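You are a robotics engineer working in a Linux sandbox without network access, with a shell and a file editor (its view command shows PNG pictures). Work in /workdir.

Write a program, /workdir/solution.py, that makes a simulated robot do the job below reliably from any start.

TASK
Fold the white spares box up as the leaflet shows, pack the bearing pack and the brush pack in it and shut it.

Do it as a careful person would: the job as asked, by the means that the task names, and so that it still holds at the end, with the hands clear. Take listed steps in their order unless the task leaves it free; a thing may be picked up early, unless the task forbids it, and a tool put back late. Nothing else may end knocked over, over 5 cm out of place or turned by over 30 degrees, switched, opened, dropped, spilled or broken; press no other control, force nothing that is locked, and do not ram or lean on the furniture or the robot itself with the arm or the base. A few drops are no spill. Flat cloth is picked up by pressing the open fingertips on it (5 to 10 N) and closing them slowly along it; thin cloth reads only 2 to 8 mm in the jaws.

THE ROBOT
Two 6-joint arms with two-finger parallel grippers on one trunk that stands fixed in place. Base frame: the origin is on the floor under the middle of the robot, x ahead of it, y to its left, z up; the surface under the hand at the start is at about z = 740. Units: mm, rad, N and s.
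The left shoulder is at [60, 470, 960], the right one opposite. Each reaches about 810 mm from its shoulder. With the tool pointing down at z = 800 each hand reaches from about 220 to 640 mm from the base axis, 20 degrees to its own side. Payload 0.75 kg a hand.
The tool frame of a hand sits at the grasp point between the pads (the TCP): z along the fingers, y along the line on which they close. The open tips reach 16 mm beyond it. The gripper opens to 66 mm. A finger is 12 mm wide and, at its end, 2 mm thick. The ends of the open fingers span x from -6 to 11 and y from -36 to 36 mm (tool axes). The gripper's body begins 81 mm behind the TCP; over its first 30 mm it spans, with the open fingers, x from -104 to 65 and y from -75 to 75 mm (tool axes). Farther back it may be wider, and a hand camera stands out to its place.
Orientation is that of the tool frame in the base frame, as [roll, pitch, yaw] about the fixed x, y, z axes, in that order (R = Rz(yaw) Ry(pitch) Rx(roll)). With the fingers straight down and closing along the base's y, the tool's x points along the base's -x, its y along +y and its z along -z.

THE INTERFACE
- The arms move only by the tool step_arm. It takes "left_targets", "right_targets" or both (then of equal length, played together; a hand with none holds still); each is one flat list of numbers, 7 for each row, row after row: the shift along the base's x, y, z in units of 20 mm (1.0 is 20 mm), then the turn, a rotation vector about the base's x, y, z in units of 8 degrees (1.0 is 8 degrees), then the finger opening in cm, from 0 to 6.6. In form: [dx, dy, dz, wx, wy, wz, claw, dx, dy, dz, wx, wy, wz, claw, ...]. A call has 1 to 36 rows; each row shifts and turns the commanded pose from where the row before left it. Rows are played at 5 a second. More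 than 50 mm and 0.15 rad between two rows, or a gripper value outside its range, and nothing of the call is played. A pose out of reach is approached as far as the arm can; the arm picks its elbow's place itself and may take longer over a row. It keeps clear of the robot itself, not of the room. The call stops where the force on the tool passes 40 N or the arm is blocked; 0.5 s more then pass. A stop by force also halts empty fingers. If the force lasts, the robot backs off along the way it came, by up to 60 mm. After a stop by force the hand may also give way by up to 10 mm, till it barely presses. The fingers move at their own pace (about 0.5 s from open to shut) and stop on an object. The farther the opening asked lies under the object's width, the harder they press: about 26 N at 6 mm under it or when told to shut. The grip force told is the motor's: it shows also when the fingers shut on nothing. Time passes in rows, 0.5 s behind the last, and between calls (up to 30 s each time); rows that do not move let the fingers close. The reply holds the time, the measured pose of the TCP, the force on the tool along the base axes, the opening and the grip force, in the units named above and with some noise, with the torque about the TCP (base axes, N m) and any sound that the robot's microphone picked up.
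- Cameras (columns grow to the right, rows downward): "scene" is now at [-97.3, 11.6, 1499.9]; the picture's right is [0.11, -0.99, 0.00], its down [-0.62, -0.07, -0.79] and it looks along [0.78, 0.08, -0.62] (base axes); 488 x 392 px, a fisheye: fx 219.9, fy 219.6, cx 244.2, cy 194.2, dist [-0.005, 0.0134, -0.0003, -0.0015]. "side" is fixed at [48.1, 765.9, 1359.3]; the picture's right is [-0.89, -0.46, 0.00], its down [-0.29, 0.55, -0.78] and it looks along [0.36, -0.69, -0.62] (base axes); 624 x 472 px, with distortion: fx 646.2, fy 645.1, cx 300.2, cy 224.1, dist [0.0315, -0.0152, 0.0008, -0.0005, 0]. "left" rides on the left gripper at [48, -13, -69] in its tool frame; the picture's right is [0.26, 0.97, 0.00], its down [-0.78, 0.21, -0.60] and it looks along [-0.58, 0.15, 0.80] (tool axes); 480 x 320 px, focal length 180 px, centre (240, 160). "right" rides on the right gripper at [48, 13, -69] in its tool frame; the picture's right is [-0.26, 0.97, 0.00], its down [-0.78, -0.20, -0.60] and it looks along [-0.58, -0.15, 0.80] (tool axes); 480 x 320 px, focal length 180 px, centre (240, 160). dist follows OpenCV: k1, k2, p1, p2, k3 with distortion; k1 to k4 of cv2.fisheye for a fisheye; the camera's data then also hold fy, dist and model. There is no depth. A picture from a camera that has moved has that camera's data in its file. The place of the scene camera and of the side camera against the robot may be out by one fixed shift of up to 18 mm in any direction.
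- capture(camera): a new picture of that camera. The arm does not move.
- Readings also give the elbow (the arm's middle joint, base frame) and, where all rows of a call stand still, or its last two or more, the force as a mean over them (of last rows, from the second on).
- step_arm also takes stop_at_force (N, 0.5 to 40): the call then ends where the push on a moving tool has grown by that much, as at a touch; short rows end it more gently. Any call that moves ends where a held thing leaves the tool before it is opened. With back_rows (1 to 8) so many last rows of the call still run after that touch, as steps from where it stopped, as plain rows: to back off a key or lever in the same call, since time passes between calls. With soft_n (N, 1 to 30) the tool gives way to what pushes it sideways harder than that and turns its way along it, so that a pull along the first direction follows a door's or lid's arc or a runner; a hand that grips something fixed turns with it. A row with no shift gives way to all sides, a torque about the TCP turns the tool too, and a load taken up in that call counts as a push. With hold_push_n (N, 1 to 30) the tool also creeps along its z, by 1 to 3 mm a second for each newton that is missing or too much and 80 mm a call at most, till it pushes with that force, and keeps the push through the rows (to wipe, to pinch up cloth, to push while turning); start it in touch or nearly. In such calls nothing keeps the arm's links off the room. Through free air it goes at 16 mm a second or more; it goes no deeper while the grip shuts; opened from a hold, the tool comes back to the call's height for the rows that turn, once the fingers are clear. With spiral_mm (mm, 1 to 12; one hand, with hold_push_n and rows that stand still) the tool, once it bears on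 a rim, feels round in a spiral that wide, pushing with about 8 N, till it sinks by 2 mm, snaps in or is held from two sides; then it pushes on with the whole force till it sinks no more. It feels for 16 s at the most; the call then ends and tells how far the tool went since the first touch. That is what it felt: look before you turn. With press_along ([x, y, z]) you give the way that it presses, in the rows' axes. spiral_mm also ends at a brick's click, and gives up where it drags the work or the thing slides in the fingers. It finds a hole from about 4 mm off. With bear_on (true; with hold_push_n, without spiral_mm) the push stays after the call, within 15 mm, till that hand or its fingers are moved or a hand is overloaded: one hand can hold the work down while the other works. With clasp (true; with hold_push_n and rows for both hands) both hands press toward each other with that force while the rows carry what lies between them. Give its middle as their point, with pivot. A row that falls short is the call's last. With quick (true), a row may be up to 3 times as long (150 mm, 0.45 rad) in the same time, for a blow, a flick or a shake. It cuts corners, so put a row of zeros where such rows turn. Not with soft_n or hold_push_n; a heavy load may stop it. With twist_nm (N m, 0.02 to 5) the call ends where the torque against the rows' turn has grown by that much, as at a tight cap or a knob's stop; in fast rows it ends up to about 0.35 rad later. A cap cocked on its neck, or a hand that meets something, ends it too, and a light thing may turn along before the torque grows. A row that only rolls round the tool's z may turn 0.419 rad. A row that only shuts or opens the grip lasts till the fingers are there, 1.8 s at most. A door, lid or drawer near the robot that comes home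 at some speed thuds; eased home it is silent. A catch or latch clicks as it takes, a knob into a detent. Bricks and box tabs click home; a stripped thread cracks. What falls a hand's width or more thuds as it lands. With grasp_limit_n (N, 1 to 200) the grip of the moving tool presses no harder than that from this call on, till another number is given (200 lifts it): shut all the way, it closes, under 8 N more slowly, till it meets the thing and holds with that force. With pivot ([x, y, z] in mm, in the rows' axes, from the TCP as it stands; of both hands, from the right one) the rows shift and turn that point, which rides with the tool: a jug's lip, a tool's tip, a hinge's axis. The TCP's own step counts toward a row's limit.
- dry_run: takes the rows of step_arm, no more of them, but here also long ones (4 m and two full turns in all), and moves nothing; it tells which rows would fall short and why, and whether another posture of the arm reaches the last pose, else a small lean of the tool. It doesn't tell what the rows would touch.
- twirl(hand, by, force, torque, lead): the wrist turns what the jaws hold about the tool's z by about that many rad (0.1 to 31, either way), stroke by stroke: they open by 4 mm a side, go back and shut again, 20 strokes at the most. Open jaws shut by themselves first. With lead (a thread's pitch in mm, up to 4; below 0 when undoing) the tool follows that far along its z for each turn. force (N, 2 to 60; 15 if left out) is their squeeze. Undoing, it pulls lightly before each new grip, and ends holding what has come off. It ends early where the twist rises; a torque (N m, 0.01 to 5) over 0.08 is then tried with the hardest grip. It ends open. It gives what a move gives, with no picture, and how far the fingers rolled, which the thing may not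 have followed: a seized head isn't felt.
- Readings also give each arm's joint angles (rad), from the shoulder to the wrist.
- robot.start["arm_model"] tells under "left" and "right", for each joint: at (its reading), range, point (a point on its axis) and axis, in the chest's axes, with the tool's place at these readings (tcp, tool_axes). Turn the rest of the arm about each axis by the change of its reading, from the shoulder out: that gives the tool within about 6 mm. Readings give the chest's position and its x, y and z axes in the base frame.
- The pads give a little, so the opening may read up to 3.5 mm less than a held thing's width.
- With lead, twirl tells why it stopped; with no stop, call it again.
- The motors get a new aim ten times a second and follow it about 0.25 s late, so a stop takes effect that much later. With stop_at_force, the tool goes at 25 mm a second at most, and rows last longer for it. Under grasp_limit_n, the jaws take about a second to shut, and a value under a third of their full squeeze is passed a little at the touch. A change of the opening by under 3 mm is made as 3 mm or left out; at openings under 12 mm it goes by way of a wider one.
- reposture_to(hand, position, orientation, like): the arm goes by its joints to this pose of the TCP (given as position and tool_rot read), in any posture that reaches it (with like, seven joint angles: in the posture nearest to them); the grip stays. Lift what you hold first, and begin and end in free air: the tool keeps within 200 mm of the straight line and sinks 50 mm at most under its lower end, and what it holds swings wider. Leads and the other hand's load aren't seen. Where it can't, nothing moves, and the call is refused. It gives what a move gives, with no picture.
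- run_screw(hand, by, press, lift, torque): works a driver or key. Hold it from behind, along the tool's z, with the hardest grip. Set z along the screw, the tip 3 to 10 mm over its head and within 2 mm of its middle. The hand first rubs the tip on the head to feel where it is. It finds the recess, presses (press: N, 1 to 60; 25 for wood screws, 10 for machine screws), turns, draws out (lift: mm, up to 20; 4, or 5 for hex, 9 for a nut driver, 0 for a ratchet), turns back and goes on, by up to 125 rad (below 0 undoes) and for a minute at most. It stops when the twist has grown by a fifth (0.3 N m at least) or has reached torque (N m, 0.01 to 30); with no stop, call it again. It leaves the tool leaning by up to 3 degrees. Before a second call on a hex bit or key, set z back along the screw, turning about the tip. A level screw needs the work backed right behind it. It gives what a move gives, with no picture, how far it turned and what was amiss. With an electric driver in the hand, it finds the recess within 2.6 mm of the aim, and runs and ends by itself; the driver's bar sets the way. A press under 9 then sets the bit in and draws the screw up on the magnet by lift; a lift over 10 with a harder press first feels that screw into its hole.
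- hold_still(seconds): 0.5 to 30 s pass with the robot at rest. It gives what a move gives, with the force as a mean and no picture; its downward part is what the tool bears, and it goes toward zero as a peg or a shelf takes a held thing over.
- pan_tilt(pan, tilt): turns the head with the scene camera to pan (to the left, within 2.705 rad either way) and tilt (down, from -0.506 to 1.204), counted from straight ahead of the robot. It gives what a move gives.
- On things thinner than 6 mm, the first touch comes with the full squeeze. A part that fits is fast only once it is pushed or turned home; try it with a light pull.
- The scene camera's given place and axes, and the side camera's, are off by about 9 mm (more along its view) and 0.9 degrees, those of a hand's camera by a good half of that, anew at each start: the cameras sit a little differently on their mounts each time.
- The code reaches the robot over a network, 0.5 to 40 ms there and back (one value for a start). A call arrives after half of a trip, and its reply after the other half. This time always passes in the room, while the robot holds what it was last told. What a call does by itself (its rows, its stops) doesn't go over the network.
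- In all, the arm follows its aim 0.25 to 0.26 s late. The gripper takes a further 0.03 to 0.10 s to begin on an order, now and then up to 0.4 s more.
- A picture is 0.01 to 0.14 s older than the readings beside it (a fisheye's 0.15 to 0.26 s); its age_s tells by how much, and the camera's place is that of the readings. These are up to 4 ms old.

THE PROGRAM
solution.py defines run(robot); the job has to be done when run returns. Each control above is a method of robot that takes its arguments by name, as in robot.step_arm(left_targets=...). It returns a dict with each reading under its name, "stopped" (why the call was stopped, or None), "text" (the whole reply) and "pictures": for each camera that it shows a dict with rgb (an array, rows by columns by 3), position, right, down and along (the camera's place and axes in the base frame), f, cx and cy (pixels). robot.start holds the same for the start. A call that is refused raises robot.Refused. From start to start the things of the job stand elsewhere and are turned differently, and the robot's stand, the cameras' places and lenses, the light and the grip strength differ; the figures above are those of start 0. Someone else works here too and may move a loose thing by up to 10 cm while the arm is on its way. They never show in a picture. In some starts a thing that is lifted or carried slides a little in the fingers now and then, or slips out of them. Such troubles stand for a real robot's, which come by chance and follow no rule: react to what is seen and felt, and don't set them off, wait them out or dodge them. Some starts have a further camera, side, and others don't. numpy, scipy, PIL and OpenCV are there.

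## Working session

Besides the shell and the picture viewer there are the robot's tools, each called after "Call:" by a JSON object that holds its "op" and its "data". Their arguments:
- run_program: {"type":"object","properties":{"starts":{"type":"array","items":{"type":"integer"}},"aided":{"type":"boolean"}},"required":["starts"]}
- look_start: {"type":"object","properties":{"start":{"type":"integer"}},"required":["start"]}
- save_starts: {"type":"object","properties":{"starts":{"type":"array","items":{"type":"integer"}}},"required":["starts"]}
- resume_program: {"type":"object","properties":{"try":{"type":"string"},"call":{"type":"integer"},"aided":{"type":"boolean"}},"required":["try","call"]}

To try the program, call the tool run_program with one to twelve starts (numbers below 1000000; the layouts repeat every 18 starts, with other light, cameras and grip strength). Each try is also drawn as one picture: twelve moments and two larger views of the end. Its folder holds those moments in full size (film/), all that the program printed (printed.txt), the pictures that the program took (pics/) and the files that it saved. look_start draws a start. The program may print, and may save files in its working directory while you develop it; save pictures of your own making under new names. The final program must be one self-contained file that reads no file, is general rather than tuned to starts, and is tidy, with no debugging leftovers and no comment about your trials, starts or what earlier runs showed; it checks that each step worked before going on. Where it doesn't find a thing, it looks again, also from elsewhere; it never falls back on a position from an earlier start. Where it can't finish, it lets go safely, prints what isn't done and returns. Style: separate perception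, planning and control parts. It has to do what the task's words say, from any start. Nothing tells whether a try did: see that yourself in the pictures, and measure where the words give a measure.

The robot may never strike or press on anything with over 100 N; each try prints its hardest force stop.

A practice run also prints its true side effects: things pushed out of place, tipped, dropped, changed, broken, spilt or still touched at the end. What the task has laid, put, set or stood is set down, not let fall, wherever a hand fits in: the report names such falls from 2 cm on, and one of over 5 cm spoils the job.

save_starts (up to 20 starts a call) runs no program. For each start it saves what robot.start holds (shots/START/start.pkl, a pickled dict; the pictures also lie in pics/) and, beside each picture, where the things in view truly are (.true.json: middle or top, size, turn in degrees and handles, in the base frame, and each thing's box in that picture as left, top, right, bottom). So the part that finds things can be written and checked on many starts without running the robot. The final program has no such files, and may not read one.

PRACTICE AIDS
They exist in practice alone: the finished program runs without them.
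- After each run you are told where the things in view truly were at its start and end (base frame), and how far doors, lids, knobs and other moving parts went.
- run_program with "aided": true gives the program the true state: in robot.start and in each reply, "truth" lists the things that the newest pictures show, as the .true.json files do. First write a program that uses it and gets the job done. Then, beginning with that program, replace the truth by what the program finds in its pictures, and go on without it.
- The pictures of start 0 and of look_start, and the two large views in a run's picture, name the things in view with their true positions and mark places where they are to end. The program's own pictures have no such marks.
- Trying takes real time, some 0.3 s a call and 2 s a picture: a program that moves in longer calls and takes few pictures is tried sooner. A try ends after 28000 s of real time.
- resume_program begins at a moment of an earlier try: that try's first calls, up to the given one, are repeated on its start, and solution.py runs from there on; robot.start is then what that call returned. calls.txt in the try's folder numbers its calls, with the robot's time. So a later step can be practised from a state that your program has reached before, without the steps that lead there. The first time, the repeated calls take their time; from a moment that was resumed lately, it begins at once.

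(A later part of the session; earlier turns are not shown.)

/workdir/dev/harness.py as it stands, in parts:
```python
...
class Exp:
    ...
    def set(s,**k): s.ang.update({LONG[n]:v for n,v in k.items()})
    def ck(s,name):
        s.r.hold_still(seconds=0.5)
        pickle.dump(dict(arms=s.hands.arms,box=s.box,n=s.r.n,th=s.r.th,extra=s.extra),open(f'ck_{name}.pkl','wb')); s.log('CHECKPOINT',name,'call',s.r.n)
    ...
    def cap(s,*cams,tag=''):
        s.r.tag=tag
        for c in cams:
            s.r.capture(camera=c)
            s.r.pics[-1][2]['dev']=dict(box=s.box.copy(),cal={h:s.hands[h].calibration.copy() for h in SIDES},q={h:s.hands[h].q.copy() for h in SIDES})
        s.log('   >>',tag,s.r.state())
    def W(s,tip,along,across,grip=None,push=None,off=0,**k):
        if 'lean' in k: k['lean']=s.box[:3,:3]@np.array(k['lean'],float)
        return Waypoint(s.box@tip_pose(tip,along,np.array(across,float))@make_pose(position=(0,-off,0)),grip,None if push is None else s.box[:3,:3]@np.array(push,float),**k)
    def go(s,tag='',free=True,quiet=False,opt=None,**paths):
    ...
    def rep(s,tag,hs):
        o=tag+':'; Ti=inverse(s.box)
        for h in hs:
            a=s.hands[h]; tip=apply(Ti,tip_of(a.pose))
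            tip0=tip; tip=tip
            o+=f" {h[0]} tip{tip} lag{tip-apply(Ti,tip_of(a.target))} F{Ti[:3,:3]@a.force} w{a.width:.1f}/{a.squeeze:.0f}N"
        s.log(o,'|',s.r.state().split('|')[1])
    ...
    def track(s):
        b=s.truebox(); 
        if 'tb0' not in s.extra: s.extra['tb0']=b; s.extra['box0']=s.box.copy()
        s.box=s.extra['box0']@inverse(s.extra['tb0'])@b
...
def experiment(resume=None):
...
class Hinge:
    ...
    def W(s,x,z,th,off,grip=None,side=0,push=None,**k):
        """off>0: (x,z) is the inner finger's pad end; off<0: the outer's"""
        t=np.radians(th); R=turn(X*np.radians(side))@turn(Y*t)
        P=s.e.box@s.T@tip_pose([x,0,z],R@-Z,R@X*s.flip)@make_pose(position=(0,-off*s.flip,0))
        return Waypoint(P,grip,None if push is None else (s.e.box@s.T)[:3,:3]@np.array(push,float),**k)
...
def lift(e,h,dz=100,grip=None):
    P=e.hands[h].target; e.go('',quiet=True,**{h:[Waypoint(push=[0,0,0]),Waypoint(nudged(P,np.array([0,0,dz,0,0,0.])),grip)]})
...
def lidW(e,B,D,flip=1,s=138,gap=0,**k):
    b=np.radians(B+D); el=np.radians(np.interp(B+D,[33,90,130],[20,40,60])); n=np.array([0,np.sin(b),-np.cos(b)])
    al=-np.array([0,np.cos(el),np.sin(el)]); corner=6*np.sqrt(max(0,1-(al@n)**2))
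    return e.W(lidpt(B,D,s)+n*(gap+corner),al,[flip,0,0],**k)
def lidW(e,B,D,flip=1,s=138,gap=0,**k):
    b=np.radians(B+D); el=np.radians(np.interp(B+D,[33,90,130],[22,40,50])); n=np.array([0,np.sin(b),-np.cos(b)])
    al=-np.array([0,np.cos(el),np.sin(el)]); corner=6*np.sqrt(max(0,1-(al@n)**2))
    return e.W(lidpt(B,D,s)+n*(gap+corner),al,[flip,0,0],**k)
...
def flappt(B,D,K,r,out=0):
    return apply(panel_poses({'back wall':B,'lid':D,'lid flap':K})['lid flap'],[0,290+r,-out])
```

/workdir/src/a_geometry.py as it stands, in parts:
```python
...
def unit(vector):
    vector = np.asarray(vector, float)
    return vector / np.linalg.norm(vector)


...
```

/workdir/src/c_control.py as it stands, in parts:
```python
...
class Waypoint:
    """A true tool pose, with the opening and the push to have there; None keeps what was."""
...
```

```bash
cd /workdir && cat src/b_perception.py dev/clear.py dev/dry.py dev/mont.py dev/lib.py dev/camlib.py; cat runs/040*/log.txt; cat runs/039*/solution.py
```

```text
# ------------------------------------------------------------------------------------------------
# Perception: cameras, the flat blank and the arms' calibration
# ------------------------------------------------------------------------------------------------

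CAMERA_MOUNTS = {
    "left": make_pose(Rotation.from_matrix(np.array(
        [[0.2559, 0.9667, 0.0], [-0.7759, 0.2055, -0.5965], [-0.5767, 0.1526, 0.8026]]).T).as_matrix(),
        (47.9, -12.6, -70.2)),
    "right": make_pose(Rotation.from_matrix(np.array(
        [[-0.2559, 0.9667, 0.0], [-0.7759, -0.2055, -0.5965], [-0.5767, -0.1526, 0.8026]]).T).as_matrix(),
        (47.8, 12.7, -68.8))}
# Joint offsets, the camera's shift and turn on its mount, and a shift of the whole arm.
CALIBRATION_SPREAD = np.array([0.03] * 3 + [0.08] * 3 + [6.0] * 3 + [0.008] * 3 + [2.0] * 3)
HALF_OUTLINE = [(0, -198), (27, -198), (29, -201.5), (60, -201.5), (62, -198), (76.5, -198), (79.5, -139),
                (85, -139), (125.5, -139), (135.5, -119), (135.5, -79.5), (137.5, -79.5), (137.5, 79.5),
                (135.5, 79.5), (135.5, 119), (125.5, 139), (85, 139), (78, 139), (78, 143), (90, 149),
                (100, 158), (112, 175), (124.5, 196), (124.5, 266), (78, 285), (78, 292), (73, 292),
                (61.5, 338), (0, 338)]
OUTLINE = np.vstack([HALF_OUTLINE, np.array(HALF_OUTLINE)[-2:0:-1] * [-1, 1]]).astype(float)


def true_tool_pose(side, q, calibration):
    pose = tool_pose(side, q + calibration[:6])
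    pose[:3, 3] += calibration[12:15]
    return pose


def true_camera_pose(side, q, calibration):
    return true_tool_pose(side, q, calibration) @ nudged(CAMERA_MOUNTS[side], calibration[6:12])


class View:
    """A white-balanced picture with its lens and its camera's pose."""

    def __init__(self, picture):
        axes = np.array([picture["right"], picture["down"], picture["along"]], float).T
        self.pose = make_pose(Rotation.from_matrix(axes).as_matrix(), picture["position"])
        self.focal = np.array([picture["f"], picture.get("fy", picture["f"])])
        self.centre = np.array([picture["cx"], picture["cy"]])
        self.fisheye = picture["dist"] if picture.get("model") == "fisheye" else None
        self.raw = cv2.GaussianBlur(picture["rgb"].astype(np.float32), (0, 0), 0.7)
        brightness = self.raw.sum(2)
        self.balance(np.median(self.raw[brightness >= np.percentile(brightness, 96)], 0))

    def balance(self, white):
        self.image = self.raw / np.maximum(white, 1).astype(np.float32)

    def project(self, points, pose=None):
        local = apply(inverse(self.pose if pose is None else pose), points)
        plane, depth = local[..., :2], local[..., 2:]
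        if self.fisheye is None:
            return plane / np.where(depth > 5, depth, np.nan) * self.focal + self.centre
        radius = np.linalg.norm(plane, axis=-1, keepdims=True) + 1e-9
        angle = np.arctan2(radius, depth)
        bent = angle * np.polyval([*self.fisheye[::-1], 1], angle ** 2)
        return plane / radius * bent * self.focal + self.centre

    def colours(self, pixels):
        """The colours at these pixels; NaN outside the picture."""
        pixels = np.nan_to_num(pixels, nan=-9.0)
        return np.stack([map_coordinates(self.image[..., k], [pixels[..., 1], pixels[..., 0]],
                                         order=1, cval=np.nan) for k in range(3)], -1)

    def top_view(self, xs, ys, z):
        grid = np.stack([*np.meshgrid(xs, ys, indexing="ij"), np.full((len(xs), len(ys)), z)], -1)
        return np.nan_to_num(self.colours(self.project(grid)))


def is_board(colours):
    red, blue = colours[..., 0], colours[..., 2]
    return (red < 1.2 * blue) & (blue < 1.25 * red) & (blue > 0.45)


def is_table(colours):
    red, green, blue = np.moveaxis(colours, -1, 0)
    return (red > 1.25 * blue) & (red > 1.05 * green) & (red > 0.22) & (blue > 0.35 * red)


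def find_blank(view):
    """The flat blank's pose from an overview, and how well it matches (1 at best)."""
    cell = 4.0
    xs, ys = np.arange(-100, 1000, cell), np.arange(-800, 900, cell)
    top = view.top_view(xs, ys, TABLE_Z)
    board, table = is_board(top).astype(np.float32), is_table(top).astype(np.float32)
    middle, half = np.array([0.0, 68.0]), 80
    best = (-1.0, None)
    for yaw in np.radians(np.arange(-180, 180, 3)):
        corners = (OUTLINE - middle) @ turn(Z * yaw)[:2, :2].T / cell + half
        inside = np.zeros((2 * half + 1,) * 2, np.uint8)
        cv2.fillPoly(inside, [np.round(corners[:, ::-1] * 16).astype(np.int32)], 1, shift=4)
        rim = cv2.dilate(inside, np.ones((9, 9), np.uint8)) - inside
        inner = inside - cv2.erode(inside, np.ones((13, 13), np.uint8))
        score = sum(cv2.matchTemplate(image, (mask / mask.sum()).astype(np.float32), cv2.TM_CCORR)
                    for image, mask in ((board - table, inner), (table - board, rim))) / 2
        row, column = np.unravel_index(score.argmax(), score.shape)
        if score[row, column] > best[0]:
            x, y = np.array([xs[row + half], ys[column + half]]) - turn(Z * yaw)[:2, :2] @ middle
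            best = (float(score[row, column]), flat_pose(x, y, yaw, TABLE_Z))
    return best[1], best[0]


def edge_samples(polygon, spacing=5.0):
    """Points along a counter-clockwise polygon's sides, with the sides' directions."""
    points, directions = [], []
    for start, end in zip(polygon, np.roll(polygon, -1, 0)):
        length = np.linalg.norm(end - start)
        if length > 7:
            along = np.linspace(3, length - 3, max(1, int(length / spacing)))
            points.append(start + along[:, None] * (end - start) / length)
            directions.append(np.tile((end - start) / length, (len(along), 1)))
    return np.vstack(points), np.vstack(directions)


def fit_camera_to_blank(view, camera, spread):
    """The camera's pose in the box frame from the flat blank's outline, with its information matrix.

    camera is the first guess and spread its error in mm. Gives None where too little fits.
    """
    flat, directions = edge_samples(OUTLINE)
    points = np.c_[flat, np.full(len(flat), BOARD)]
    ahead = points + np.c_[directions, np.zeros(len(flat))]
    scale = np.array([1, 1, 1, 0.005, 0.005, 0.005])
    step = np.zeros(6)
    for reach in [r for r in (36, 26, 18, 12, 8, 5, 3, 3) if r <= max(2.5 * spread, 5)]:
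        pose = nudged(camera, step * scale)
        pixels = view.project(points, pose)
        tangent = view.project(ahead, pose) - pixels
        normal = np.c_[-tangent[:, 1], tangent[:, 0]] / np.linalg.norm(tangent, axis=1)[:, None]
        offsets = np.arange(-reach - 5, reach + 5.1, 0.5)
        profile = view.colours(pixels[:, None] + offsets[:, None] * normal[:, None])
        fall = np.nan_to_num(profile[:, 9:-11, 2] - profile[:, 11:-9, 2])
        strength = fall * (is_board(profile[:, 2:-18]) & is_table(profile[:, 20:]))
        peak = np.clip(strength.argmax(1), 1, strength.shape[1] - 2)
        before, top, after = (fall[np.arange(len(peak)), peak + k] for k in (-1, 0, 1))
        shift = offsets[10:-10][peak] + 0.25 * np.clip((before - after) / (before - 2 * top + after - 1e-6), -2, 2)
        good = strength.max(1) > 0.04
        if good.sum() < 25:
            return None
        found = (pixels + shift[:, None] * normal)[good]

        def misses(trial):
            moved = view.project(points[good], nudged(camera, trial * scale))
            return np.r_[np.nan_to_num(((moved - found) * normal[good]).sum(1)), trial / spread]

        fit = least_squares(misses, step, loss="cauchy", f_scale=max(0.5, reach / 6), max_nfev=15)
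        step = fit.x
    close = np.abs(fit.fun[:-6]) < 1.0
    if close.sum() < 25 or close.mean() < 0.75:
        return None
    slopes = fit.jac[:-6] / scale
    return nudged(camera, step * scale), slopes.T @ slopes + np.diag(1e-4 / scale ** 2)


def calibrate(sightings, box, calibrations):
    """Fits both arms' calibrations and the box's pose to (side, joints, camera pose, information)."""
    count = len(CALIBRATION_SPREAD)
    wobble = np.diag(np.array([0.5] * 3 + [0.003] * 3) ** 2)
    weights = [np.linalg.cholesky(np.linalg.inv(0.5 * np.linalg.inv(information) + wobble)).T
               for *_, information in sightings]

    def unpack(values):
        arms = {side: values[4 + k * count:4 + (k + 1) * count] * CALIBRATION_SPREAD
                for k, side in enumerate(SIDES)}
        return flat_pose(values[0], values[1], values[2] / 200, values[3]), arms

    def misses(values):
        pose, arms = unpack(values)
        to_box = inverse(pose)
        seen = [weight @ step_between(camera, to_box @ true_camera_pose(side, q, arms[side]))
                for (side, q, camera, _), weight in zip(sightings, weights)]
        return np.concatenate([*seen, values[4:], (values[:2] - box[:2, 3]) / 15, [(values[3] - TABLE_Z) / 2]])

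    start = np.concatenate([[box[0, 3], box[1, 3], yaw_of(box) * 200, box[2, 3]],
                            *(calibrations[side] / CALIBRATION_SPREAD for side in SIDES)])
    fit = least_squares(misses, start, loss="soft_l1", f_scale=2.0, max_nfev=12, x_scale="jac")
    return *unpack(fit.x), np.linalg.norm(fit.fun[:6 * len(sightings)].reshape(-1, 6), axis=1)
from lib import *
SHORT={'left side':'L','right side':'R','left front ear':'LF','right front ear':'RF','left back ear':'LB','right back ear':'RB','front wall':'F','wall top':'T','inner wall':'I','back wall':'B','lid':'D','left lid wing':'LW','right lid wing':'RW','lid flap':'K'}
LONG={v:k for k,v in SHORT.items()}
RIM={k:np.array([[*(a+(b-a)*t),1.45] for a,b in zip(p.outline,np.roll(p.outline,-1,0)) for t in np.linspace(0,1,8)]) for k,p in PANELS.items()}
def body(a,q,g):
    P=true_tool_pose(a.side,q,a.calibration); B=hand_blocks(a.side,g); pts=apply(P,block_points(B))
    _,_,j=arm_chain(a.side,q+a.calibration[:6]); fore=j[2]+np.linspace(0,1,10)[:,None]*(j[3]-j[2])
    return P,B,pts,fore,np.linalg.norm(j[3]-j[0])
def clearance(hands,paths,box,ang):
    steps={h:hands.steps(hands[h],p) for h,p in paths.items()}; n=max(map(len,steps.values())); out={}
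    def m(k,v): out[k]=min(out.get(k,1e9),v)
    poses=panel_poses(ang)
    for i in range(n):
        S={}
        for h in SIDES:
            a=hands[h]; q,g=steps[h][min(i,len(steps[h])-1)][:2] if h in steps else (a.goal,a.grip); S[h]=body(a,q,g)
            if h in steps:
                P,B,pts,fore,far=S[h]; m('reach',605.9-far); mg=np.minimum(q-JOINT_LOW,JOINT_HIGH-q); m('limit%d'%(mg.argmin()+1),100*mg.min()); m('sing',100*abs(q[4]))
                st=np.array([[[-300,-700,780],[190,700,830]]],float); m('stand',min(outside_blocks(st,pts).min(),outside_blocks(st,fore).min()-30))
                big=pts[:27*5]; m('table',big[:,2].min()-740)
                for k,p in PANELS.items():
                    l=apply(inverse(box@poses[k]),big); m('body-'+SHORT.get(k,k),np.hypot(np.maximum(outside_outline(p.outline,l),0),np.maximum(abs(l[:,2]-1.45)-1.45,0)).min())
                for k in PANELS: m('body-'+SHORT.get(k,k),outside_blocks(B[:5],apply(inverse(P)@box@poses[k],RIM[k])).min())
        for h,o in (SIDES,SIDES[::-1]):
            m('hands',outside_blocks(S[o][1],apply(inverse(S[o][0]),S[h][2])).min()); m('hands',outside_blocks(S[o][1],apply(inverse(S[o][0]),S[h][3])).min()-30)
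    lim={'reach':12,'sing':35,**{'limit%d'%i:10 for i in range(1,7)}}
    return ' '.join(f'{k}={v:.0f}' for k,v in out.items() if v<lim.get(k,18))
class Fake:
    Refused=Exception
    def __init__(s): s.start={}
    def __getattr__(s,n): return lambda **k:{'text':'','stopped':None,'pictures':{}}
import sys; sys.path[:0]=['/workdir/dev','/workdir']
import solution, clear
solution.run(clear.Fake())
import sys,pickle,cv2,numpy as np,glob
# usage: mont.py run cam[,cam] [indices] [scale] [cols]
run=sorted(glob.glob(f'/workdir/runs/{sys.argv[1]}*'))[0]
pics=pickle.load(open(run+'/pics.pkl','rb'))
cams=sys.argv[2].split(',')
sel=[(t,c,r) for t,c,r in pics if c in cams]
if len(sys.argv)>3 and sys.argv[3]!='all': sel=[sel[int(i)] for i in sys.argv[3].split(',')]
sc=float(sys.argv[4]) if len(sys.argv)>4 else 1
cols=int(sys.argv[5]) if len(sys.argv)>5 else 3
ims=[]
for t,c,r in sel:
    im=r['pictures'][c]['rgb'][...,::-1]
    if c=='side': im=im[70:390,70:550]
    elif c=='scene': im=cv2.resize(im[110:270,130:370],None,fx=2,fy=2,interpolation=cv2.INTER_CUBIC)
    else: im=im[::-1,::-1]
    im=np.clip(255*(im/255.)**0.7,0,255).astype(np.uint8)
    im=cv2.resize(im,None,fx=sc,fy=sc,interpolation=cv2.INTER_CUBIC if sc>1 else cv2.INTER_AREA).copy()
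    cv2.putText(im,f'{t} {c}',(3,14),0,0.5,(0,255,255),1); ims.append(im)
while len(ims)%cols: ims.append(ims[0]*0)
cv2.imwrite('/workdir/tmp/m.png',np.vstack([np.hstack(ims[i:i+cols]) for i in range(0,len(ims),cols)]))
import glob
for _f in sorted(glob.glob('/workdir/src/*.py')):
    exec(compile(open(_f).read(),_f,'exec'))
np.set_printoptions(suppress=True,precision=1,linewidth=200)
import numpy as np, cv2, json, pickle
from scipy.spatial.transform import Rotation as Rot
def project(c,P):
    P=np.asarray(P,float); R=np.array([c['right'],c['down'],c['along']],float)
    q=(P-np.array(c['position']))@R.T
    x,y,z=q[...,0],q[...,1],q[...,2]
    fy=c.get('fy',c['f'])
    if c.get('model')=='fisheye':
        r=np.hypot(x,y)+1e-9; t=np.arctan2(r,z); k=c['dist']
        td=t*(1+k[0]*t**2+k[1]*t**4+k[2]*t**6+k[3]*t**8)
        a,b=x/r*td,y/r*td
    else:
        z=np.where(z>1,z,np.nan)
        a,b=x/z,y/z
        if 'dist' in c:
            k1,k2,p1,p2,k3=c['dist']; r2=a*a+b*b; s=1+k1*r2+k2*r2**2+k3*r2**3
            a,b=a*s+2*p1*a*b+p2*(r2+2*a*a), b*s+p1*(r2+2*b*b)+2*p2*a*b
    return np.stack([c['f']*a+c['cx'],fy*b+c['cy']],-1)
def rectify(c,xr,yr,z,s=1.0,T=None):
    xs=np.arange(xr[0],xr[1],1/s); ys=np.arange(yr[0],yr[1],1/s)
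    X,Y=np.meshgrid(xs,ys,indexing='ij')
    P=np.stack([X,Y,np.full_like(X,z)],-1)
    if T is not None: P=P@T[:3,:3].T+T[:3,3]
    uv=np.nan_to_num(project(c,P),nan=-10).astype(np.float32)
    return cv2.remap(c['rgb'],uv[...,0],uv[...,1],cv2.INTER_CUBIC)
def load(i): return pickle.load(open(f'/workdir/shots/{i}/start.pkl','rb'))
def truth(i):
    import glob
    th={}
    for f in glob.glob(f'/workdir/shots/{i}/pics/*.true.json'):
        for t in json.load(open(f))['things']: th[t['name'].replace('white spares box ','')]=t
    return th
def loadpic(path):
    c=json.load(open(path[:-4]+'.json')); c['rgb']=cv2.imread(path)[...,::-1].copy(); return c
def boxT(th):
    b=np.array(th['white spares box']['centre']); l=np.array(th['lid']['centre']); w=np.array(th.get('inner wall',th['white spares box'])['centre'])
    d=l-w; a=np.arctan2(-d[0],d[1])
    T=np.eye(4); T[:3,:3]=Rot.from_euler('z',a).as_matrix(); T[:3,3]=[b[0],b[1],740]; return T
#403 K: r tip[  1.4 -72.8 113.7] lag[ 1.4 -0.6 -1.5] F[-4.4 -4.1  2.8] w0.0/26N |  LF=90 LB=91 I=93 L=89 T=86 F=90 LW=91 B=89 D=64 RF=90 RB=90 R=90 K=70 RW=93
#404 back: l tip[ -0.1 105.1  43.3] lag[-0.1  0.1 -0.7] F[-4.3  2.5  3.2] w0.0/26N |  LF=90 LB=91 I=93 L=89 T=86 F=90 LW=91 B=87 D=67 RF=90 RB=90 R=90 K=66 RW=93
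#405 stop: l tip[ 3.7 86.4 43.1] lag[ 3.7  0.9 -0.9] F[-3.2  5.1  2.3] w0.0/26N |  LF=90 LB=91 I=93 L=89 T=86 F=90 LW=91 B=88 D=64 RF=90 RB=90 R=90 K=71 RW=93
#406 CHECKPOINT stop call 406
#407 K: r tip[  3.6 -62.3 106.4] lag[ 3.6 -1.8 -0.8] F[-3.3 -4.   2.7] w0.0/26N |  LF=90 LB=91 I=93 L=89 T=86 F=90 LW=91 B=87 D=59 RF=90 RB=90 R=90 K=101 RW=93
#408 DK: r tip[ -0.9 -67.1  82.8] lag[-0.9 -0.4 -1.5] F[1.7 0.5 1. ] w0.0/26N |  LF=90 LB=91 I=93 L=89 T=86 F=90 LW=91 B=70 D=38 RF=90 RB=90 R=90 K=60 RW=93
#409 DK: r tip[ -1.2 -68.9  68.1] lag[-1.2 -0.1 -0.5] F[-3.4 -2.2  2.3] w0.0/26N |  LF=90 LB=91 I=93 L=89 T=86 F=90 LW=91 B=70 D=38 RF=90 RB=90 R=90 K=60 RW=93
#410 off: r tip[ -0.4 -93.6  72.2] lag[-0.4  1.4  2.2] F[ 3.8  2.9 -3.6] w0.0/26N |  LF=90 LB=91 I=93 L=89 T=86 F=90 LW=91 B=70 D=38 RF=90 RB=90 R=90 K=60 RW=93
#411    >> in box [383.0, -49.0, 741.0] yaw 0.0 tilt 0 | LF=90 LB=91 I=93 L=89 T=86 F=90 LW=91 B=70 D=38 RF=90 RB=90 R=90 K=60 RW=93
#412 top: r tip[  1.2 -34.4 118.4] lag[ 1.2 -1.9 -4.3] F[-3.9 -4.2  0.6] w0.0/26N |  LF=90 LB=91 I=93 L=89 T=86 F=90 LW=91 B=70 D=38 RF=90 RB=90 R=90 K=60 RW=93
#413 shut: r tip[ -4.6 -51.6  52.8] lag[-4.6 -3.2 -9. ] F[0.2 0.9 2.4] w0.0/26N |  LF=90 LB=91 I=93 L=89 T=86 F=90 LW=91 B=70 D=38 RF=90 RB=90 R=90 K=60 RW=93
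#414 held: r tip[ -4.6 -51.6  52.8] lag[-4.6 -3.2 -9. ] F[0.2 0.9 2.4] w0.0/26N |  LF=90 LB=91 I=93 L=89 T=86 F=90 LW=90 B=70 D=38 RF=90 RB=90 R=90 K=60 RW=93
#415 CHECKPOINT shut call 415
#418    >> end box [383.0, -50.0, 741.0] yaw 0.0 tilt 0 | LF=90 LB=91 I=93 L=89 T=86 F=90 LW=90 B=70 D=38 RF=90 RB=90 R=90 K=60 RW=93
#419 off: l tip[  2.4 147.2 100. ] lag[ 2.4 -2.8 -0. ] F[ 4.1 -1.8 -2.5] w0.0/26N |  LF=90 LB=91 I=93 L=89 T=86 F=90 LW=90 B=47 D=36 RF=90 RB=90 R=90 K=60 RW=93
#421    >> end box [383.0, -50.0, 741.0] yaw 0.0 tilt 0 | LF=90 LB=91 I=93 L=89 T=86 F=90 LW=90 B=47 D=36 RF=90 RB=90 R=90 K=60 RW=93
#423    >> end2 box [383.0, -50.0, 741.0] yaw 0.0 tilt 0 | LF=90 LB=91 I=93 L=89 T=86 F=90 LW=90 B=47 D=36 RF=90 RB=90 R=90 K=60 RW=93
import sys; sys.path.insert(0,'/workdir/dev')
from harness import *
def E(e,v,z,el,**k): el=np.radians(el); return e.W([0,v,z],-np.array([0,np.cos(el),np.sin(el)]),[1,0,0],**k)
@experiment(('030','rolled3'))
def run(e):
    L=lambda t,p,free=False,**k:e.go(t,free=free,left=p,**k); G=lambda t,p,free=False,**k:e.go(t,free=free,right=p,**k)
    HH={'LW':Hinge(e,'LW',10,1),'RW':Hinge(e,'RW',-10,-1)}
    over2(e,'left',Hinge(e,'K',0,-1),'K',top=95,th=-20)
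    for n,sg in (('LW',1),('RW',-1)): over2(e,'left',HH[n],n,top=158,side=-15*sg)
    park(e,'left'); lift(e,'right'); e.track(); carry(e,'right',385,-30,0,v=0)
    clamp(e,'right',81.5,-40,-32,flip=1); ear2(e,'left',-1,1,72,flip=-1); park(e,'left'); unclamp(e,'right'); e.track()
    hold(e,'right',(0,15,0),[0,0.37,-1],[1,0,0]); e.ck('held')
    def P(B,up=0,pull=0,**k):
        b=np.radians(B); r=np.array([0,np.cos(b),np.sin(b)]); w=flapW(e,'K',{'B':B,'K':57-B/12},(0,290+22+up),(0,-1),-1,**k); w.pose[:3,3]+=e.box[:3,:3]@r*pull; return w
    L('h',P(0,70,grip=30,by_joints=True),True); L('h',P(0),True); L('grip',[P(0,grip=0),P(0,rows=3)],opt=dict(grasp_limit_n=200))
    L('raise',[P(b,pull=3) for b in np.linspace(0,62,11)[1:]])
    e.set(B=55); e.r.hold_still(seconds=6); e.set(B=24); L('lower',[P(b,pull=1) for b in np.linspace(56,26,5)]); L('open',P(24,grip=30,rows=3));  L('off',P(24,50),True)
    L('behind',E(e,340,150,50,grip=0,by_joints=True),True); L('behind',E(e,320,45,25),True); L('under',E(e,268,45,24),True)
    e.set(B=90); L('B',[lidW(e,b,8,1,s=132,speed=15) for b in np.linspace(20,90,10)])
    L('D',lidW(e,90,14)); e.r.hold_still(seconds=8); e.set(B=42); L('rel',[lidW(e,b,0) for b in (80,65,50,38)]); lift(e,'right'); e.ck('up')
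    putpack(e,'bearing pack',-19,24); putpack(e,'brush pack',37,21)
    hold(e,'right',(0,25,17),[0,0.6,-1],[1,0,0],force=10); e.ck('packed')
    L('B',[lidW(e,b,8,1,speed=15) for b in np.linspace(40,80,5)]); e.set(B=80)
    al=unit([0,1,-0.55]); R=lambda p,**k:e.W(p,al,[1,0,0],**k); RK=lambda D,K,r=28,**k:R(flappt(90,D,K,r,3),**k)
    G('off',[Waypoint(push=[0,0,0]),e.W([0,0,70],[0,0.6,-1],[1,0,0]),R([0,-110,100])],True); G('h',R([0,-115,130]),True); e.set(B=90); L('B',lidW(e,90,10,1,speed=15))
    for d0,d1 in ((15,40),(44,52),(54,60)): e.set(D=d1); L('D',[lidW(e,90,d,1,speed=10) for d in np.linspace(d0,d1,3)])
    e.ck('half'); G('K',[RK(60,k,speed=8) for k in (50,65,80,95,112)]); e.set(K=110)
    for d0,d1 in ((63,69),(72,76)): e.set(D=d1); e.go('DK',free=False,left=[lidW(e,90,d,1,speed=10) for d in (d0,d1)],right=[RK(d,112,speed=10) for d in (d0,d1)])
    G('off',[R([0,-120,90])],True)
    L('shut',[lidW(e,90,85,1,speed=6),lidW(e,90,90,1,speed=6,push=[0,0,-8]),Waypoint(rows=3)]); e.r.hold_still(seconds=8); e.rep('held',['left']); e.ck('shut')
    lift(e,'left',100); e.r.hold_still(seconds=5); e.cap('side','right',tag='end'); e.r.hold_still(seconds=25); e.cap('side',tag='end2')
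```

```bash
cd /workdir && tail -32 runs/039*/log.txt | cut -c1-260; ls runs/039*/ runs/039*/film | head -40
```

```text
#375 in: r tip[ -1.1 -18.4  30.5] lag[-1.1  0.6  0.5] F[1.  1.5 0. ] w47.3/33N |  LF=90 LB=92 I=93 L=89 T=86 F=90 LW=91 B=41 D=4 RF=90 RB=90 R=90 K=56 RW=93
#376 put: r tip[ -1.9 -19.6   6.1] lag[-1.9 -0.6 -2.9] F[-2.6 -2.7  0.7] w47.3/33N |  LF=90 LB=92 I=93 L=89 T=86 F=90 LW=91 B=41 D=4 RF=90 RB=90 R=90 K=56 RW=93
#377 open: r tip[ -2.5 -19.1   5.9] lag[-2.5 -0.1 -3.1] F[-0.9 -2.7  1.6] w55.2/0N |  LF=90 LB=92 I=93 L=89 T=86 F=90 LW=91 B=41 D=4 RF=90 RB=90 R=90 K=56 RW=93
#382 down: r tip[  69.2 -341.7    6.4] lag[-0.5 -0.9 -1.1] F[-0.2 -0.2  1.4] w64.4/0N |  LF=90 LB=92 I=93 L=89 T=86 F=90 LW=91 B=41 D=4 RF=90 RB=90 R=90 K=56 RW=93
#383 grip: r tip[  70.  -341.5    5.3] lag[ 0.3 -0.7 -2.1] F[ 1.  -0.8 13.6] w40.9/33N |  LF=90 LB=92 I=93 L=89 T=86 F=90 LW=91 B=41 D=4 RF=90 RB=90 R=90 K=56 RW=93
#384 up: r tip[  71.9 -340.8   95.8] lag[2.2 0.  0.4] F[-0.7  0.2 -3.3] w40.9/33N |  LF=90 LB=92 I=93 L=89 T=86 F=90 LW=91 B=41 D=4 RF=90 RB=90 R=90 K=56 RW=93
#386 in: r tip[-0.7 38.  30.8] lag[-0.7  1.   0.8] F[1.1 1.5 1.6] w40.9/33N |  LF=90 LB=92 I=93 L=89 T=86 F=90 LW=91 B=41 D=4 RF=90 RB=90 R=90 K=56 RW=93
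#387 put: r tip[-1.5 36.9  8.3] lag[-1.5 -0.1 -0.7] F[-0.   0.4  1.1] w40.9/33N |  LF=90 LB=92 I=93 L=89 T=86 F=90 LW=91 B=41 D=4 RF=90 RB=90 R=90 K=56 RW=93
#388 open: r tip[-1.5 37.5  7.2] lag[-1.5  0.5 -1.8] F[1.8 3.2 1.2] w49.0/0N |  LF=90 LB=92 I=93 L=89 T=86 F=90 LW=91 B=41 D=4 RF=90 RB=90 R=90 K=56 RW=93
#393 hold: r tip[ 0.6 24.5 21.6] lag[ 0.6 -0.5 -0.4] F[-0.8 -2.6 15.3] w0.0/26N |  LF=90 LB=92 I=93 L=89 T=86 F=90 LW=91 B=41 D=4 RF=90 RB=90 R=90 K=56 RW=93
#394 CHECKPOINT packed call 394
#394    CLEAR B body-K=1
#395 B: l tip[  1.5 100.8 191.8] lag[ 1.5 -0.6 -1.5] F[-4.4  3.6  0. ] w0.0/26N |  LF=90 LB=92 I=93 L=89 T=86 F=90 LW=91 B=81 D=8 RF=90 RB=90 R=90 K=56 RW=93
#396 off: r tip[  -0.8 -108.8   97.1] lag[-0.8  1.2 -2.9] F[1.6 1.5 2.1] w0.0/26N |  LF=90 LB=92 I=93 L=89 T=86 F=90 LW=91 B=81 D=8 RF=90 RB=90 R=90 K=56 RW=93
#397 h: r tip[  -0.5 -115.3  132.6] lag[-0.5 -0.3  2.6] F[ 4.6  2.2 -3. ] w0.0/25N |  LF=90 LB=92 I=93 L=89 T=86 F=90 LW=91 B=81 D=8 RF=90 RB=90 R=90 K=56 RW=93
#398 B: l tip[  2.   61.9 191.9] lag[ 2.  -0.4 -1.2] F[-4.7  3.6  1.1] w0.0/26N |  LF=90 LB=92 I=93 L=89 T=86 F=90 LW=91 B=90 D=11 RF=90 RB=90 R=90 K=56 RW=93
#398    CLEAR D body-D=13 body-K=13
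#399 D: l tip[  3.1  -5.6 164.6] lag[ 3.1 -0.4  0.9] F[-4.7  5.7  0.2] w0.0/26N |  LF=90 LB=91 I=93 L=89 T=86 F=90 LW=91 B=90 D=40 RF=90 RB=90 R=90 K=56 RW=93
#400 D: l tip[  3.  -26.2 144.7] lag[ 3.  -0.1  2.1] F[-5.2  4.9  1.7] w0.0/26N |  LF=90 LB=91 I=93 L=89 T=86 F=90 LW=91 B=90 D=52 RF=90 RB=90 R=90 K=56 RW=93
#401 D: l tip[  2.9 -37.3 128.7] lag[ 2.9 -0.7  1.2] F[-3.7  6.8  1. ] w0.0/26N |  LF=90 LB=91 I=93 L=89 T=86 F=90 LW=91 B=90 D=61 RF=90 RB=90 R=90 K=56 RW=93
#402 CHECKPOINT half call 402
#403 K: r tip[  2.2 -61.3 105.7] lag[ 2.2 -1.6 -0.3] F[-5.3 -5.1  2.9] w0.0/25N |  LF=90 LB=89 I=93 L=89 T=86 F=90 LW=90 B=85 D=69 RF=90 RB=89 R=90 K=81 RW=93
#404 DK: l tip[  1.4 -47.3 110. ] lag[ 1.4 -1.2  1. ] F[-5.1  5.2  1.4] w0.0/26N r tip[  1.2 -66.9  82.8] lag[ 1.2 -1.2 -0.5] F[1.4 0.5 1.7] w0.0/26N |  LF=90 LB=89 I=93 L=89 T=86 F=90 LW=90 B=86 D=76 RF=90 RB=89 R=90 K=78 RW=93
#404    CLEAR DK table=16
#405 DK: l tip[  5.8 -53.2 106.8] lag[ 5.8 -1.9 13.1] F[-8.9 14.5  9.2] w0.0/25N r tip[  3.1 -67.7  76.6] lag[ 3.1  0.1 11.5] F[-11.7 -15.   17.8] w0.0/26N |  LF=90 LB=89 I=93 L=89 T=86 F=90 LW=90 B=86 D=78 RF=90 RB=89 R=90 K=77 RW=93
#406 off: r tip[  -0.5 -119.6   91.6] lag[-0.5  0.4  1.6] F[ 4.7  3.  -3.5] w0.0/26N |  LF=90 LB=90 I=93 L=89 T=86 F=90 LW=90 B=88 D=80 RF=90 RB=90 R=90 K=60 RW=93
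#406    CLEAR shut body-D=18
#407 shut: l tip[  2.6 -59.6  69.9] lag[ 2.6 -3.2  8.2] F[-1.7  5.2 15.5] w0.0/26N |  LF=90 LB=90 I=93 L=89 T=86 F=90 LW=90 B=90 D=88 RF=90 RB=90 R=90 K=4 RW=93
#408 held: l tip[  2.6 -59.6  69.9] lag[ 2.6 -3.2  8.2] F[-1.7  5.2 15.5] w0.0/26N |  LF=90 LB=90 I=93 L=89 T=86 F=90 LW=90 B=90 D=88 RF=90 RB=90 R=90 K=-4 RW=93
#409 CHECKPOINT shut call 409
#413    >> end box [384.0, -27.0, 741.0] yaw 0.0 tilt 0 | LF=90 LB=89 I=93 L=89 T=86 F=90 LW=90 B=83 D=62 RF=90 RB=89 R=90 K=15 RW=93
#415    >> end2 box [384.0, -27.0, 741.0] yaw 0.0 tilt 0 | LF=90 LB=89 I=93 L=89 T=86 F=90 LW=90 B=83 D=60 RF=90 RB=89 R=90 K=15 RW=93
runs/039_start7/:
calls.txt
ck_half.pkl
ck_held.pkl
ck_packed.pkl
ck_shut.pkl
ck_up.pkl
data.pkl
film
film.png
log.txt
pics
pics.pkl
printed.txt
rec.pkl
solution.py

runs/039_start7/film:
00_592s.png
01_624s.png
02_657s.png
03_657s.png
04_693s.png
05_733s.png
06_763s.png
07_780s.png
08_821s.png
09_821s.png
10_869s.png
11_869s.png
```

```bash
cd /workdir && cat > solution.py <<'EOF'
import sys; sys.path.insert(0,'/workdir/dev')
from harness import *
@experiment(('039','half'))
def run(e):
    L=lambda t,p,free=False,**k:e.go(t,free=free,left=p,**k); G=lambda t,p,free=False,**k:e.go(t,free=free,right=p,**k)
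    al=unit([0,1,-0.6]); FL=-1; R=lambda p,al=al,**k:e.W(p,al,[0,0,FL],**k); RK=lambda D,K,r=40,**k:R(flappt(90,D,K,r,1.5),**k)
    e.set(D=61,K=56); G('h',R([0,-115,130],by_joints=True),True)
    for ks in ((45,60,75),(85,95),(105,115)): e.set(K=ks[-1]); G('K',[RK(61,k,speed=8) for k in ks]); e.cap('side',tag='K')
    for d,r in ((66,40),(71,38),(77,28)): e.set(D=d,K=177-d); e.go('DK',free=False,left=lidW(e,90,d,1,speed=6),right=RK(d,177-d,r,speed=6)); e.cap('side',tag='DK')
    G('off',[R([0,-90,66]),R([0,-120,90])],True); e.cap('right',tag='in'); e.ck('in')
    L('shut',[lidW(e,90,85,1,speed=6),lidW(e,90,90,1,speed=6,push=[0,0,-5]),Waypoint(rows=3)]); e.r.hold_still(seconds=8); e.rep('held',['left']); e.ck('shut')
    lift(e,'left',100); e.r.hold_still(seconds=5); e.cap('side','right',tag='end'); e.r.hold_still(seconds=25); e.cap('side',tag='end2')
EOF
python3 dev/dry.py; sed -i 's/FL=-1/FL=1/' solution.py; echo; python3 dev/dry.py
```

```text
held: l tip[ -0.  -56.4  61.7] lag[0. 0. 0.] F[-3.7  6.8  1. ] w0.0/26N |  LF=90 LB=91 I=93 L=89 T=86 F=90 LW=91 B=90 D=61 RF=90 RB=90 R=90 K=56 RW=93

held: l tip[ -0.  -56.4  61.7] lag[0. 0. 0.] F[-3.7  6.8  1. ] w0.0/26N |  LF=90 LB=91 I=93 L=89 T=86 F=90 LW=91 B=90 D=61 RF=90 RB=90 R=90 K=56 RW=93
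```

Call:
{"op": "resume_program", "data": {"try": "runs/039_start7", "call": 402, "aided": true}}

```text
start 7: the program ran to its end; ended at 877 s after 25 calls; force stops 0; side effects: spares box flap is still touched; picture: runs/041_start7/film.png
truly, at the start (base frame, mm): white spares box middle [476.0, 82.0, 741.0], turned 12.0 degrees; bearing pack middle [326.0, -228.0, 748.0], turned 3.0 degrees; white spares box inside top [475.0, 83.0, 743.0], turned 12.0 degrees; brush pack middle [459.0, -205.0, 748.0], turned 6.0 degrees; white spares box left front ear middle [392.0, -46.0, 741.0], turned to -0.0 degrees (shut 90.0, open 0.0); white spares box left back ear middle [346.0, 164.0, 741.0], turned to 0.0 degrees (shut 90.0, open 0.0); white spares box inner wall middle [512.0, -85.0, 741.0], turned to -0.0 degrees (shut 90.0, open 0.0); white spares box left side middle [369.0, 59.0, 741.0], turned to -0.0 degrees (shut 90.0, open 0.0); white spares box wall top middle [506.0, -55.0, 741.0], turned to -0.0 degrees (shut 90.0, open 0.0); white spares box front wall middle [499.0, -25.0, 741.0], turned to -0.0 degrees (shut 90.0, open 0.0); white spares box left lid wing middle [334.0, 273.0, 741.0], turned to 0.0 degrees (shut 90.0, open 0.0); white spares box back wall middle [453.0, 189.0, 741.0], turned to -0.0 degrees (shut 90.0, open 0.0); white spares box lid middle [430.0, 290.0, 741.0], turned to 0.0 degrees (shut 90.0, open 0.0); white spares box right front ear middle [605.0, 0.0, 741.0], turned to -0.0 degrees (shut 90.0, open 0.0); white spares box right back ear middle [559.0, 210.0, 741.0], turned to 0.0 degrees (shut 90.0, open 0.0); white spares box right side middle [582.0, 105.0, 741.0], turned to -0.0 degrees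 (shut 90.0, open 0.0)
truly, at the end (base frame, mm): white spares box middle [386.0, -42.0, 741.0], turned -1.0 degrees; bearing pack middle [387.0, -62.0, 751.0], turned 0.0 degrees; white spares box inside top [386.0, -40.0, 743.0], turned -1.0 degrees; brush pack middle [388.0, -2.0, 751.0], turned 0.0 degrees; white spares box lid flap middle [386.0, -92.0, 903.0], turned to 14.2 degrees (shut 90.0, open 0.0); white spares box wall top middle [385.0, -120.0, 797.0], turned to 86.1 degrees (shut 90.0, open 0.0); white spares box front wall middle [385.0, -124.0, 769.0], turned to 89.5 degrees (shut 90.0, open 0.0); white spares box inner wall middle [385.0, -117.0, 770.0], turned to 93.1 degrees (shut 90.0, open 0.0); white spares box lid middle [387.0, -12.0, 844.0], turned to 58.6 degrees (shut 90.0, open 0.0); white spares box left lid wing middle [309.0, -27.0, 830.0], turned to 89.9 degrees (shut 90.0, open 0.0); white spares box right lid wing middle [462.0, -29.0, 830.0], turned to 92.9 degrees (shut 90.0, open 0.0); white spares box left side middle [304.0, -41.0, 769.0], turned to 89.1 degrees (shut 90.0, open 0.0); white spares box right side middle [468.0, -43.0, 769.0], turned to 90.0 degrees (shut 90.0, open 0.0); white spares box back wall middle [387.0, 44.0, 769.0], turned to 82.2 degrees (shut 90.0, open 0.0); white spares box left back ear middle [335.0, 38.0, 769.0], turned to 89.0 degrees (shut 90.0, open 0.0); white spares box right back ear middle [440.0, 36.0, 769.0], turned to 89.2 degrees (shut 90.0, open 0.0)
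truly, parts that move: white spares box left front ear turns from 90 (shut) to 0 (open) degrees: -0 at the start, -0 to -0 on the way, -0 at the end; white spares box left back ear turns from 90 (shut) to 0 (open) degrees: 0 at the start, 0 to 89.1 on the way, 89 at the end; white spares box inner wall turns from 90 (shut) to 0 (open) degrees: -0 at the start, -0 to 93.1 on the way, 93.1 at the end; white spares box left side turns from 90 (shut) to 0 (open) degrees: -0 at the start, -0 to 89.2 on the way, 89.1 at the end; white spares box wall top turns from 90 (shut) to 0 (open) degrees: -0 at the start, -0 to 86.2 on the way, 86.1 at the end; white spares box front wall turns from 90 (shut) to 0 (open) degrees: -0 at the start, -0 to 89.6 on the way, 89.5 at the end; white spares box left lid wing turns from 90 (shut) to 0 (open) degrees: 0 at the start, 0 to 90.6 on the way, 89.9 at the end; white spares box back wall turns from 90 (shut) to 0 (open) degrees: -0 at the start, -0 to 90.5 on the way, 82.2 at the end
```

```bash
cd /workdir && cut -c1-260 runs/041*/log.txt; python3 dev/mont.py 041 side 0,1,2,3,4,5 1 3
```

```text
#403 h: r tip[   2.3 -114.9  131.8] lag[2.3 0.1 1.8] F[-0.8 -0.5 -3.5] w0.0/26N |  LF=90 LB=91 I=93 L=89 T=86 F=90 LW=91 B=90 D=61 RF=90 RB=90 R=90 K=56 RW=93
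#404 K: r tip[ -0.2 -82.9 101.1] lag[-0.2 -0.3 -2.9] F[-3.6 -3.4  2. ] w0.0/26N |  LF=90 LB=91 I=93 L=89 T=86 F=90 LW=91 B=90 D=62 RF=90 RB=90 R=90 K=75 RW=93
#405    >> K box [382.0, -34.0, 741.0] yaw -1.0 tilt 0 | LF=90 LB=91 I=93 L=89 T=86 F=90 LW=91 B=90 D=62 RF=90 RB=90 R=90 K=75 RW=93
#406 K: r tip[ -0.2 -72.2  92.4] lag[-0.2 -0.6 -3. ] F[-3.5 -3.3  1.9] w0.0/25N |  LF=90 LB=91 I=93 L=89 T=86 F=90 LW=91 B=90 D=68 RF=90 RB=90 R=90 K=87 RW=93
#407    >> K box [382.0, -34.0, 741.0] yaw -1.0 tilt 0 | LF=90 LB=91 I=93 L=89 T=86 F=90 LW=91 B=85 D=68 RF=90 RB=90 R=90 K=87 RW=93
#408 K: r tip[  0.1 -59.4  87.6] lag[ 0.1 -1.  -3.5] F[-4.3 -5.1  2.2] w0.0/26N |  LF=90 LB=91 I=93 L=89 T=86 F=90 LW=90 B=85 D=69 RF=90 RB=90 R=90 K=97 RW=93
#409    >> K box [382.0, -27.0, 741.0] yaw -1.0 tilt 0 | LF=90 LB=91 I=93 L=89 T=86 F=90 LW=90 B=85 D=69 RF=90 RB=90 R=90 K=97 RW=93
#410 DK: l tip[  2.  -44.8 117.1] lag[ 2.  -1.6  1.7] F[-4.5  6.4  2.3] w0.0/26N r tip[ -0.9 -64.9  75.9] lag[-0.9 -1.2 -3.1] F[1.2 0.9 2.1] w0.0/26N |  LF=90 LB=91 I=93 L=89 T=86 F=90 LW=90 B=86 D=74 RF=90 RB=90 R=90 K=91 RW=93
#411    >> DK box [382.0, -26.0, 741.0] yaw -1.0 tilt 0 | LF=90 LB=91 I=93 L=89 T=86 F=90 LW=90 B=86 D=74 RF=90 RB=90 R=90 K=91 RW=93
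#412 DK: l tip[  2.  -49.7 110.7] lag[ 2. -2.  6.] F[-5.5  8.1  4.2] w0.0/25N r tip[ -1.5 -70.1  66. ] lag[-1.5 -1.7 -2.5] F[ 1.7 -0.3  1.2] w0.0/26N |  LF=90 LB=91 I=93 L=89 T=86 F=90 LW=90 B=88 D=74 RF=90 RB=90 R=90 K=90 RW=93
#413    >> DK box [382.0, -26.0, 741.0] yaw -1.0 tilt 0 | LF=90 LB=91 I=93 L=89 T=86 F=90 LW=90 B=88 D=74 RF=90 RB=90 R=90 K=90 RW=93
#414 DK: l tip[  2.3 -58.4 112. ] lag[ 2.3 -6.5 20.5] F[-7.9 11.3 13.6] w0.0/26N r tip[  0.5 -76.4  59.6] lag[ 0.5 -4.1 -3.4] F[ 1.1 -4.1  3. ] w0.0/26N |  LF=90 LB=91 I=93 L=89 T=86 F=90 LW=90 B=90 D=72 RF=90 RB=90 R=90 K=92 RW=93
#415    >> DK box [382.0, -27.0, 747.0] yaw -1.0 tilt 4 | LF=90 LB=91 I=93 L=89 T=86 F=90 LW=90 B=90 D=72 RF=90 RB=90 R=90 K=92 RW=93
#416 off: r tip[  -0.2 -120.2   90. ] lag[-0.2 -0.2  0. ] F[ 4.   2.2 -4.2] w0.0/26N |  LF=90 LB=91 I=93 L=89 T=86 F=90 LW=90 B=90 D=72 RF=90 RB=90 R=90 K=91 RW=93
#417    >> in box [383.0, -28.0, 747.0] yaw -1.0 tilt 4 | LF=90 LB=91 I=93 L=89 T=86 F=90 LW=90 B=90 D=72 RF=90 RB=90 R=90 K=91 RW=93
#418 CHECKPOINT in call 418
#418    CLEAR shut body-D=14
#419 shut: l tip[  4.  -62.2  70.1] lag[ 4.  -5.8  8.5] F[-0.5  1.5 10.3] w0.0/26N |  LF=90 LB=91 I=93 L=89 T=86 F=90 LW=90 B=88 D=91 RF=90 RB=90 R=90 K=5 RW=93
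#420 held: l tip[  4.  -62.2  70.1] lag[ 4.  -5.8  8.5] F[-0.5  1.5 10.3] w0.0/26N |  LF=90 LB=91 I=93 L=89 T=86 F=90 LW=90 B=88 D=91 RF=90 RB=90 R=90 K=-4 RW=93
#421 CHECKPOINT shut call 421
#425    >> end box [386.0, -42.0, 741.0] yaw -1.0 tilt 0 | LF=90 LB=89 I=93 L=89 T=86 F=90 LW=90 B=83 D=60 RF=90 RB=89 R=90 K=14 RW=93
#427    >> end2 box [386.0, -42.0, 741.0] yaw -1.0 tilt 0 | LF=90 LB=89 I=93 L=89 T=86 F=90 LW=90 B=82 D=59 RF=90 RB=89 R=90 K=14 RW=93
```

View /workdir/tmp/m.png

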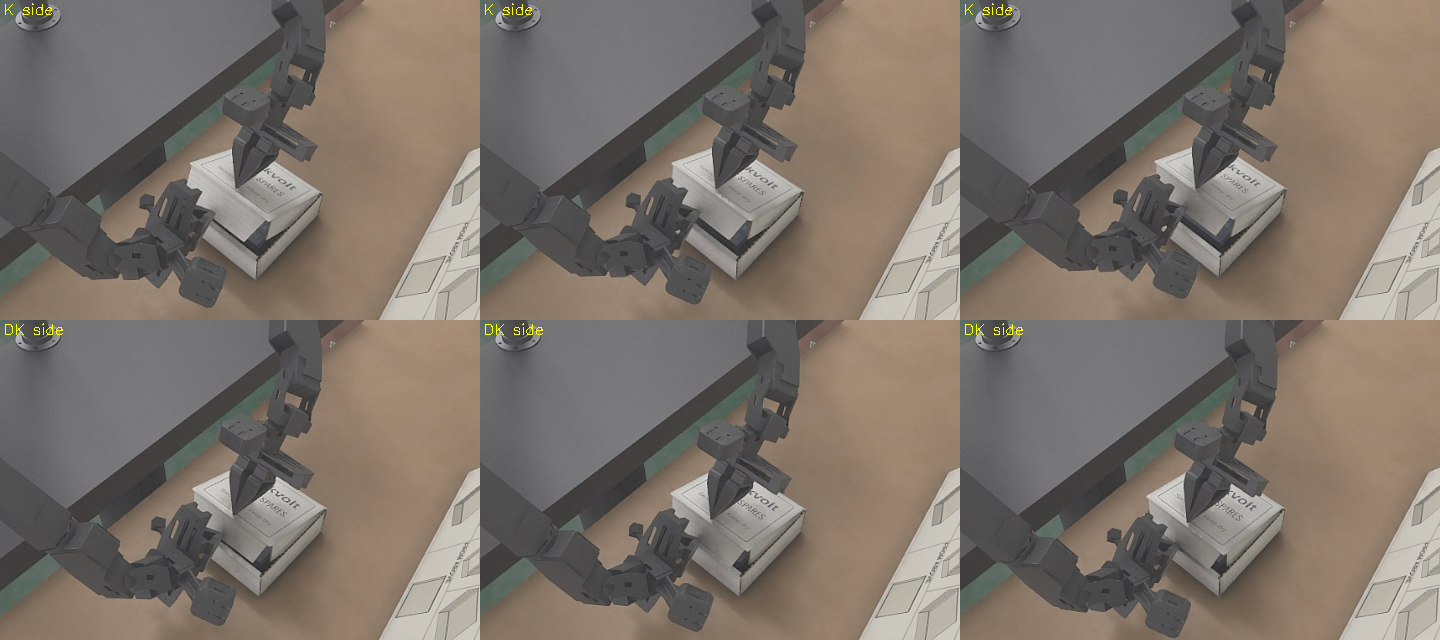

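```bash
cd /workdir && cat > solution.py <<'EOF'
import sys; sys.path.insert(0,'/workdir/dev')
from harness import *
@experiment(('039','half'))
def run(e):
    L=lambda t,p,free=False,**k:e.go(t,free=free,left=p,**k); G=lambda t,p,free=False,**k:e.go(t,free=free,right=p,**k)
    al=unit([0,1,-0.6]); FL=1; R=lambda v,z,**k:e.W([0,v,z],al,[0,0,FL],**k); RK=lambda D,K,r=40,**k:R(*flappt(90,D,K,r,1.5)[1:],**k)
    e.set(D=61,K=56); G('h',R(-115,130,by_joints=True),True); G('h',RK(61,42),True)
    e.set(K=100); G('K',[RK(61,k,speed=8) for k in (60,75,90,105)]); e.cap('side',tag='K')
    for d,v,z in ((67,-58,78),(72,-55,68),(74,-48,67),(79,-55,66)): e.set(D=d,K=177-d); e.go('DK',free=False,left=lidW(e,90,d,1,speed=6),right=R(v,z,speed=6)); e.cap('side',tag='DK')
    G('off',[R(-90,68),R(-120,90)],True); e.cap('right',tag='in'); e.track(); e.ck('in')
    L('shut',[lidW(e,90,85,1,s=120,speed=6),lidW(e,90,90,1,s=120,speed=6,push=[0,0,-3]),Waypoint(rows=3)]); e.r.hold_still(seconds=8); e.rep('held',['left']); e.ck('shut')
    lift(e,'left',100); e.r.hold_still(seconds=5); e.cap('side','right',tag='end'); e.r.hold_still(seconds=25); e.cap('side',tag='end2')
EOF
python3 dev/dry.py
```

```text
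   CLEAR DK hands=17
   CLEAR DK hands=8
   CLEAR DK hands=6
held: l tip[  0.  -38.4  61.7] lag[0. 0. 0.] F[-3.7  6.8  1. ] w0.0/26N |  LF=90 LB=91 I=93 L=89 T=86 F=90 LW=91 B=90 D=61 RF=90 RB=90 R=90 K=56 RW=93
```

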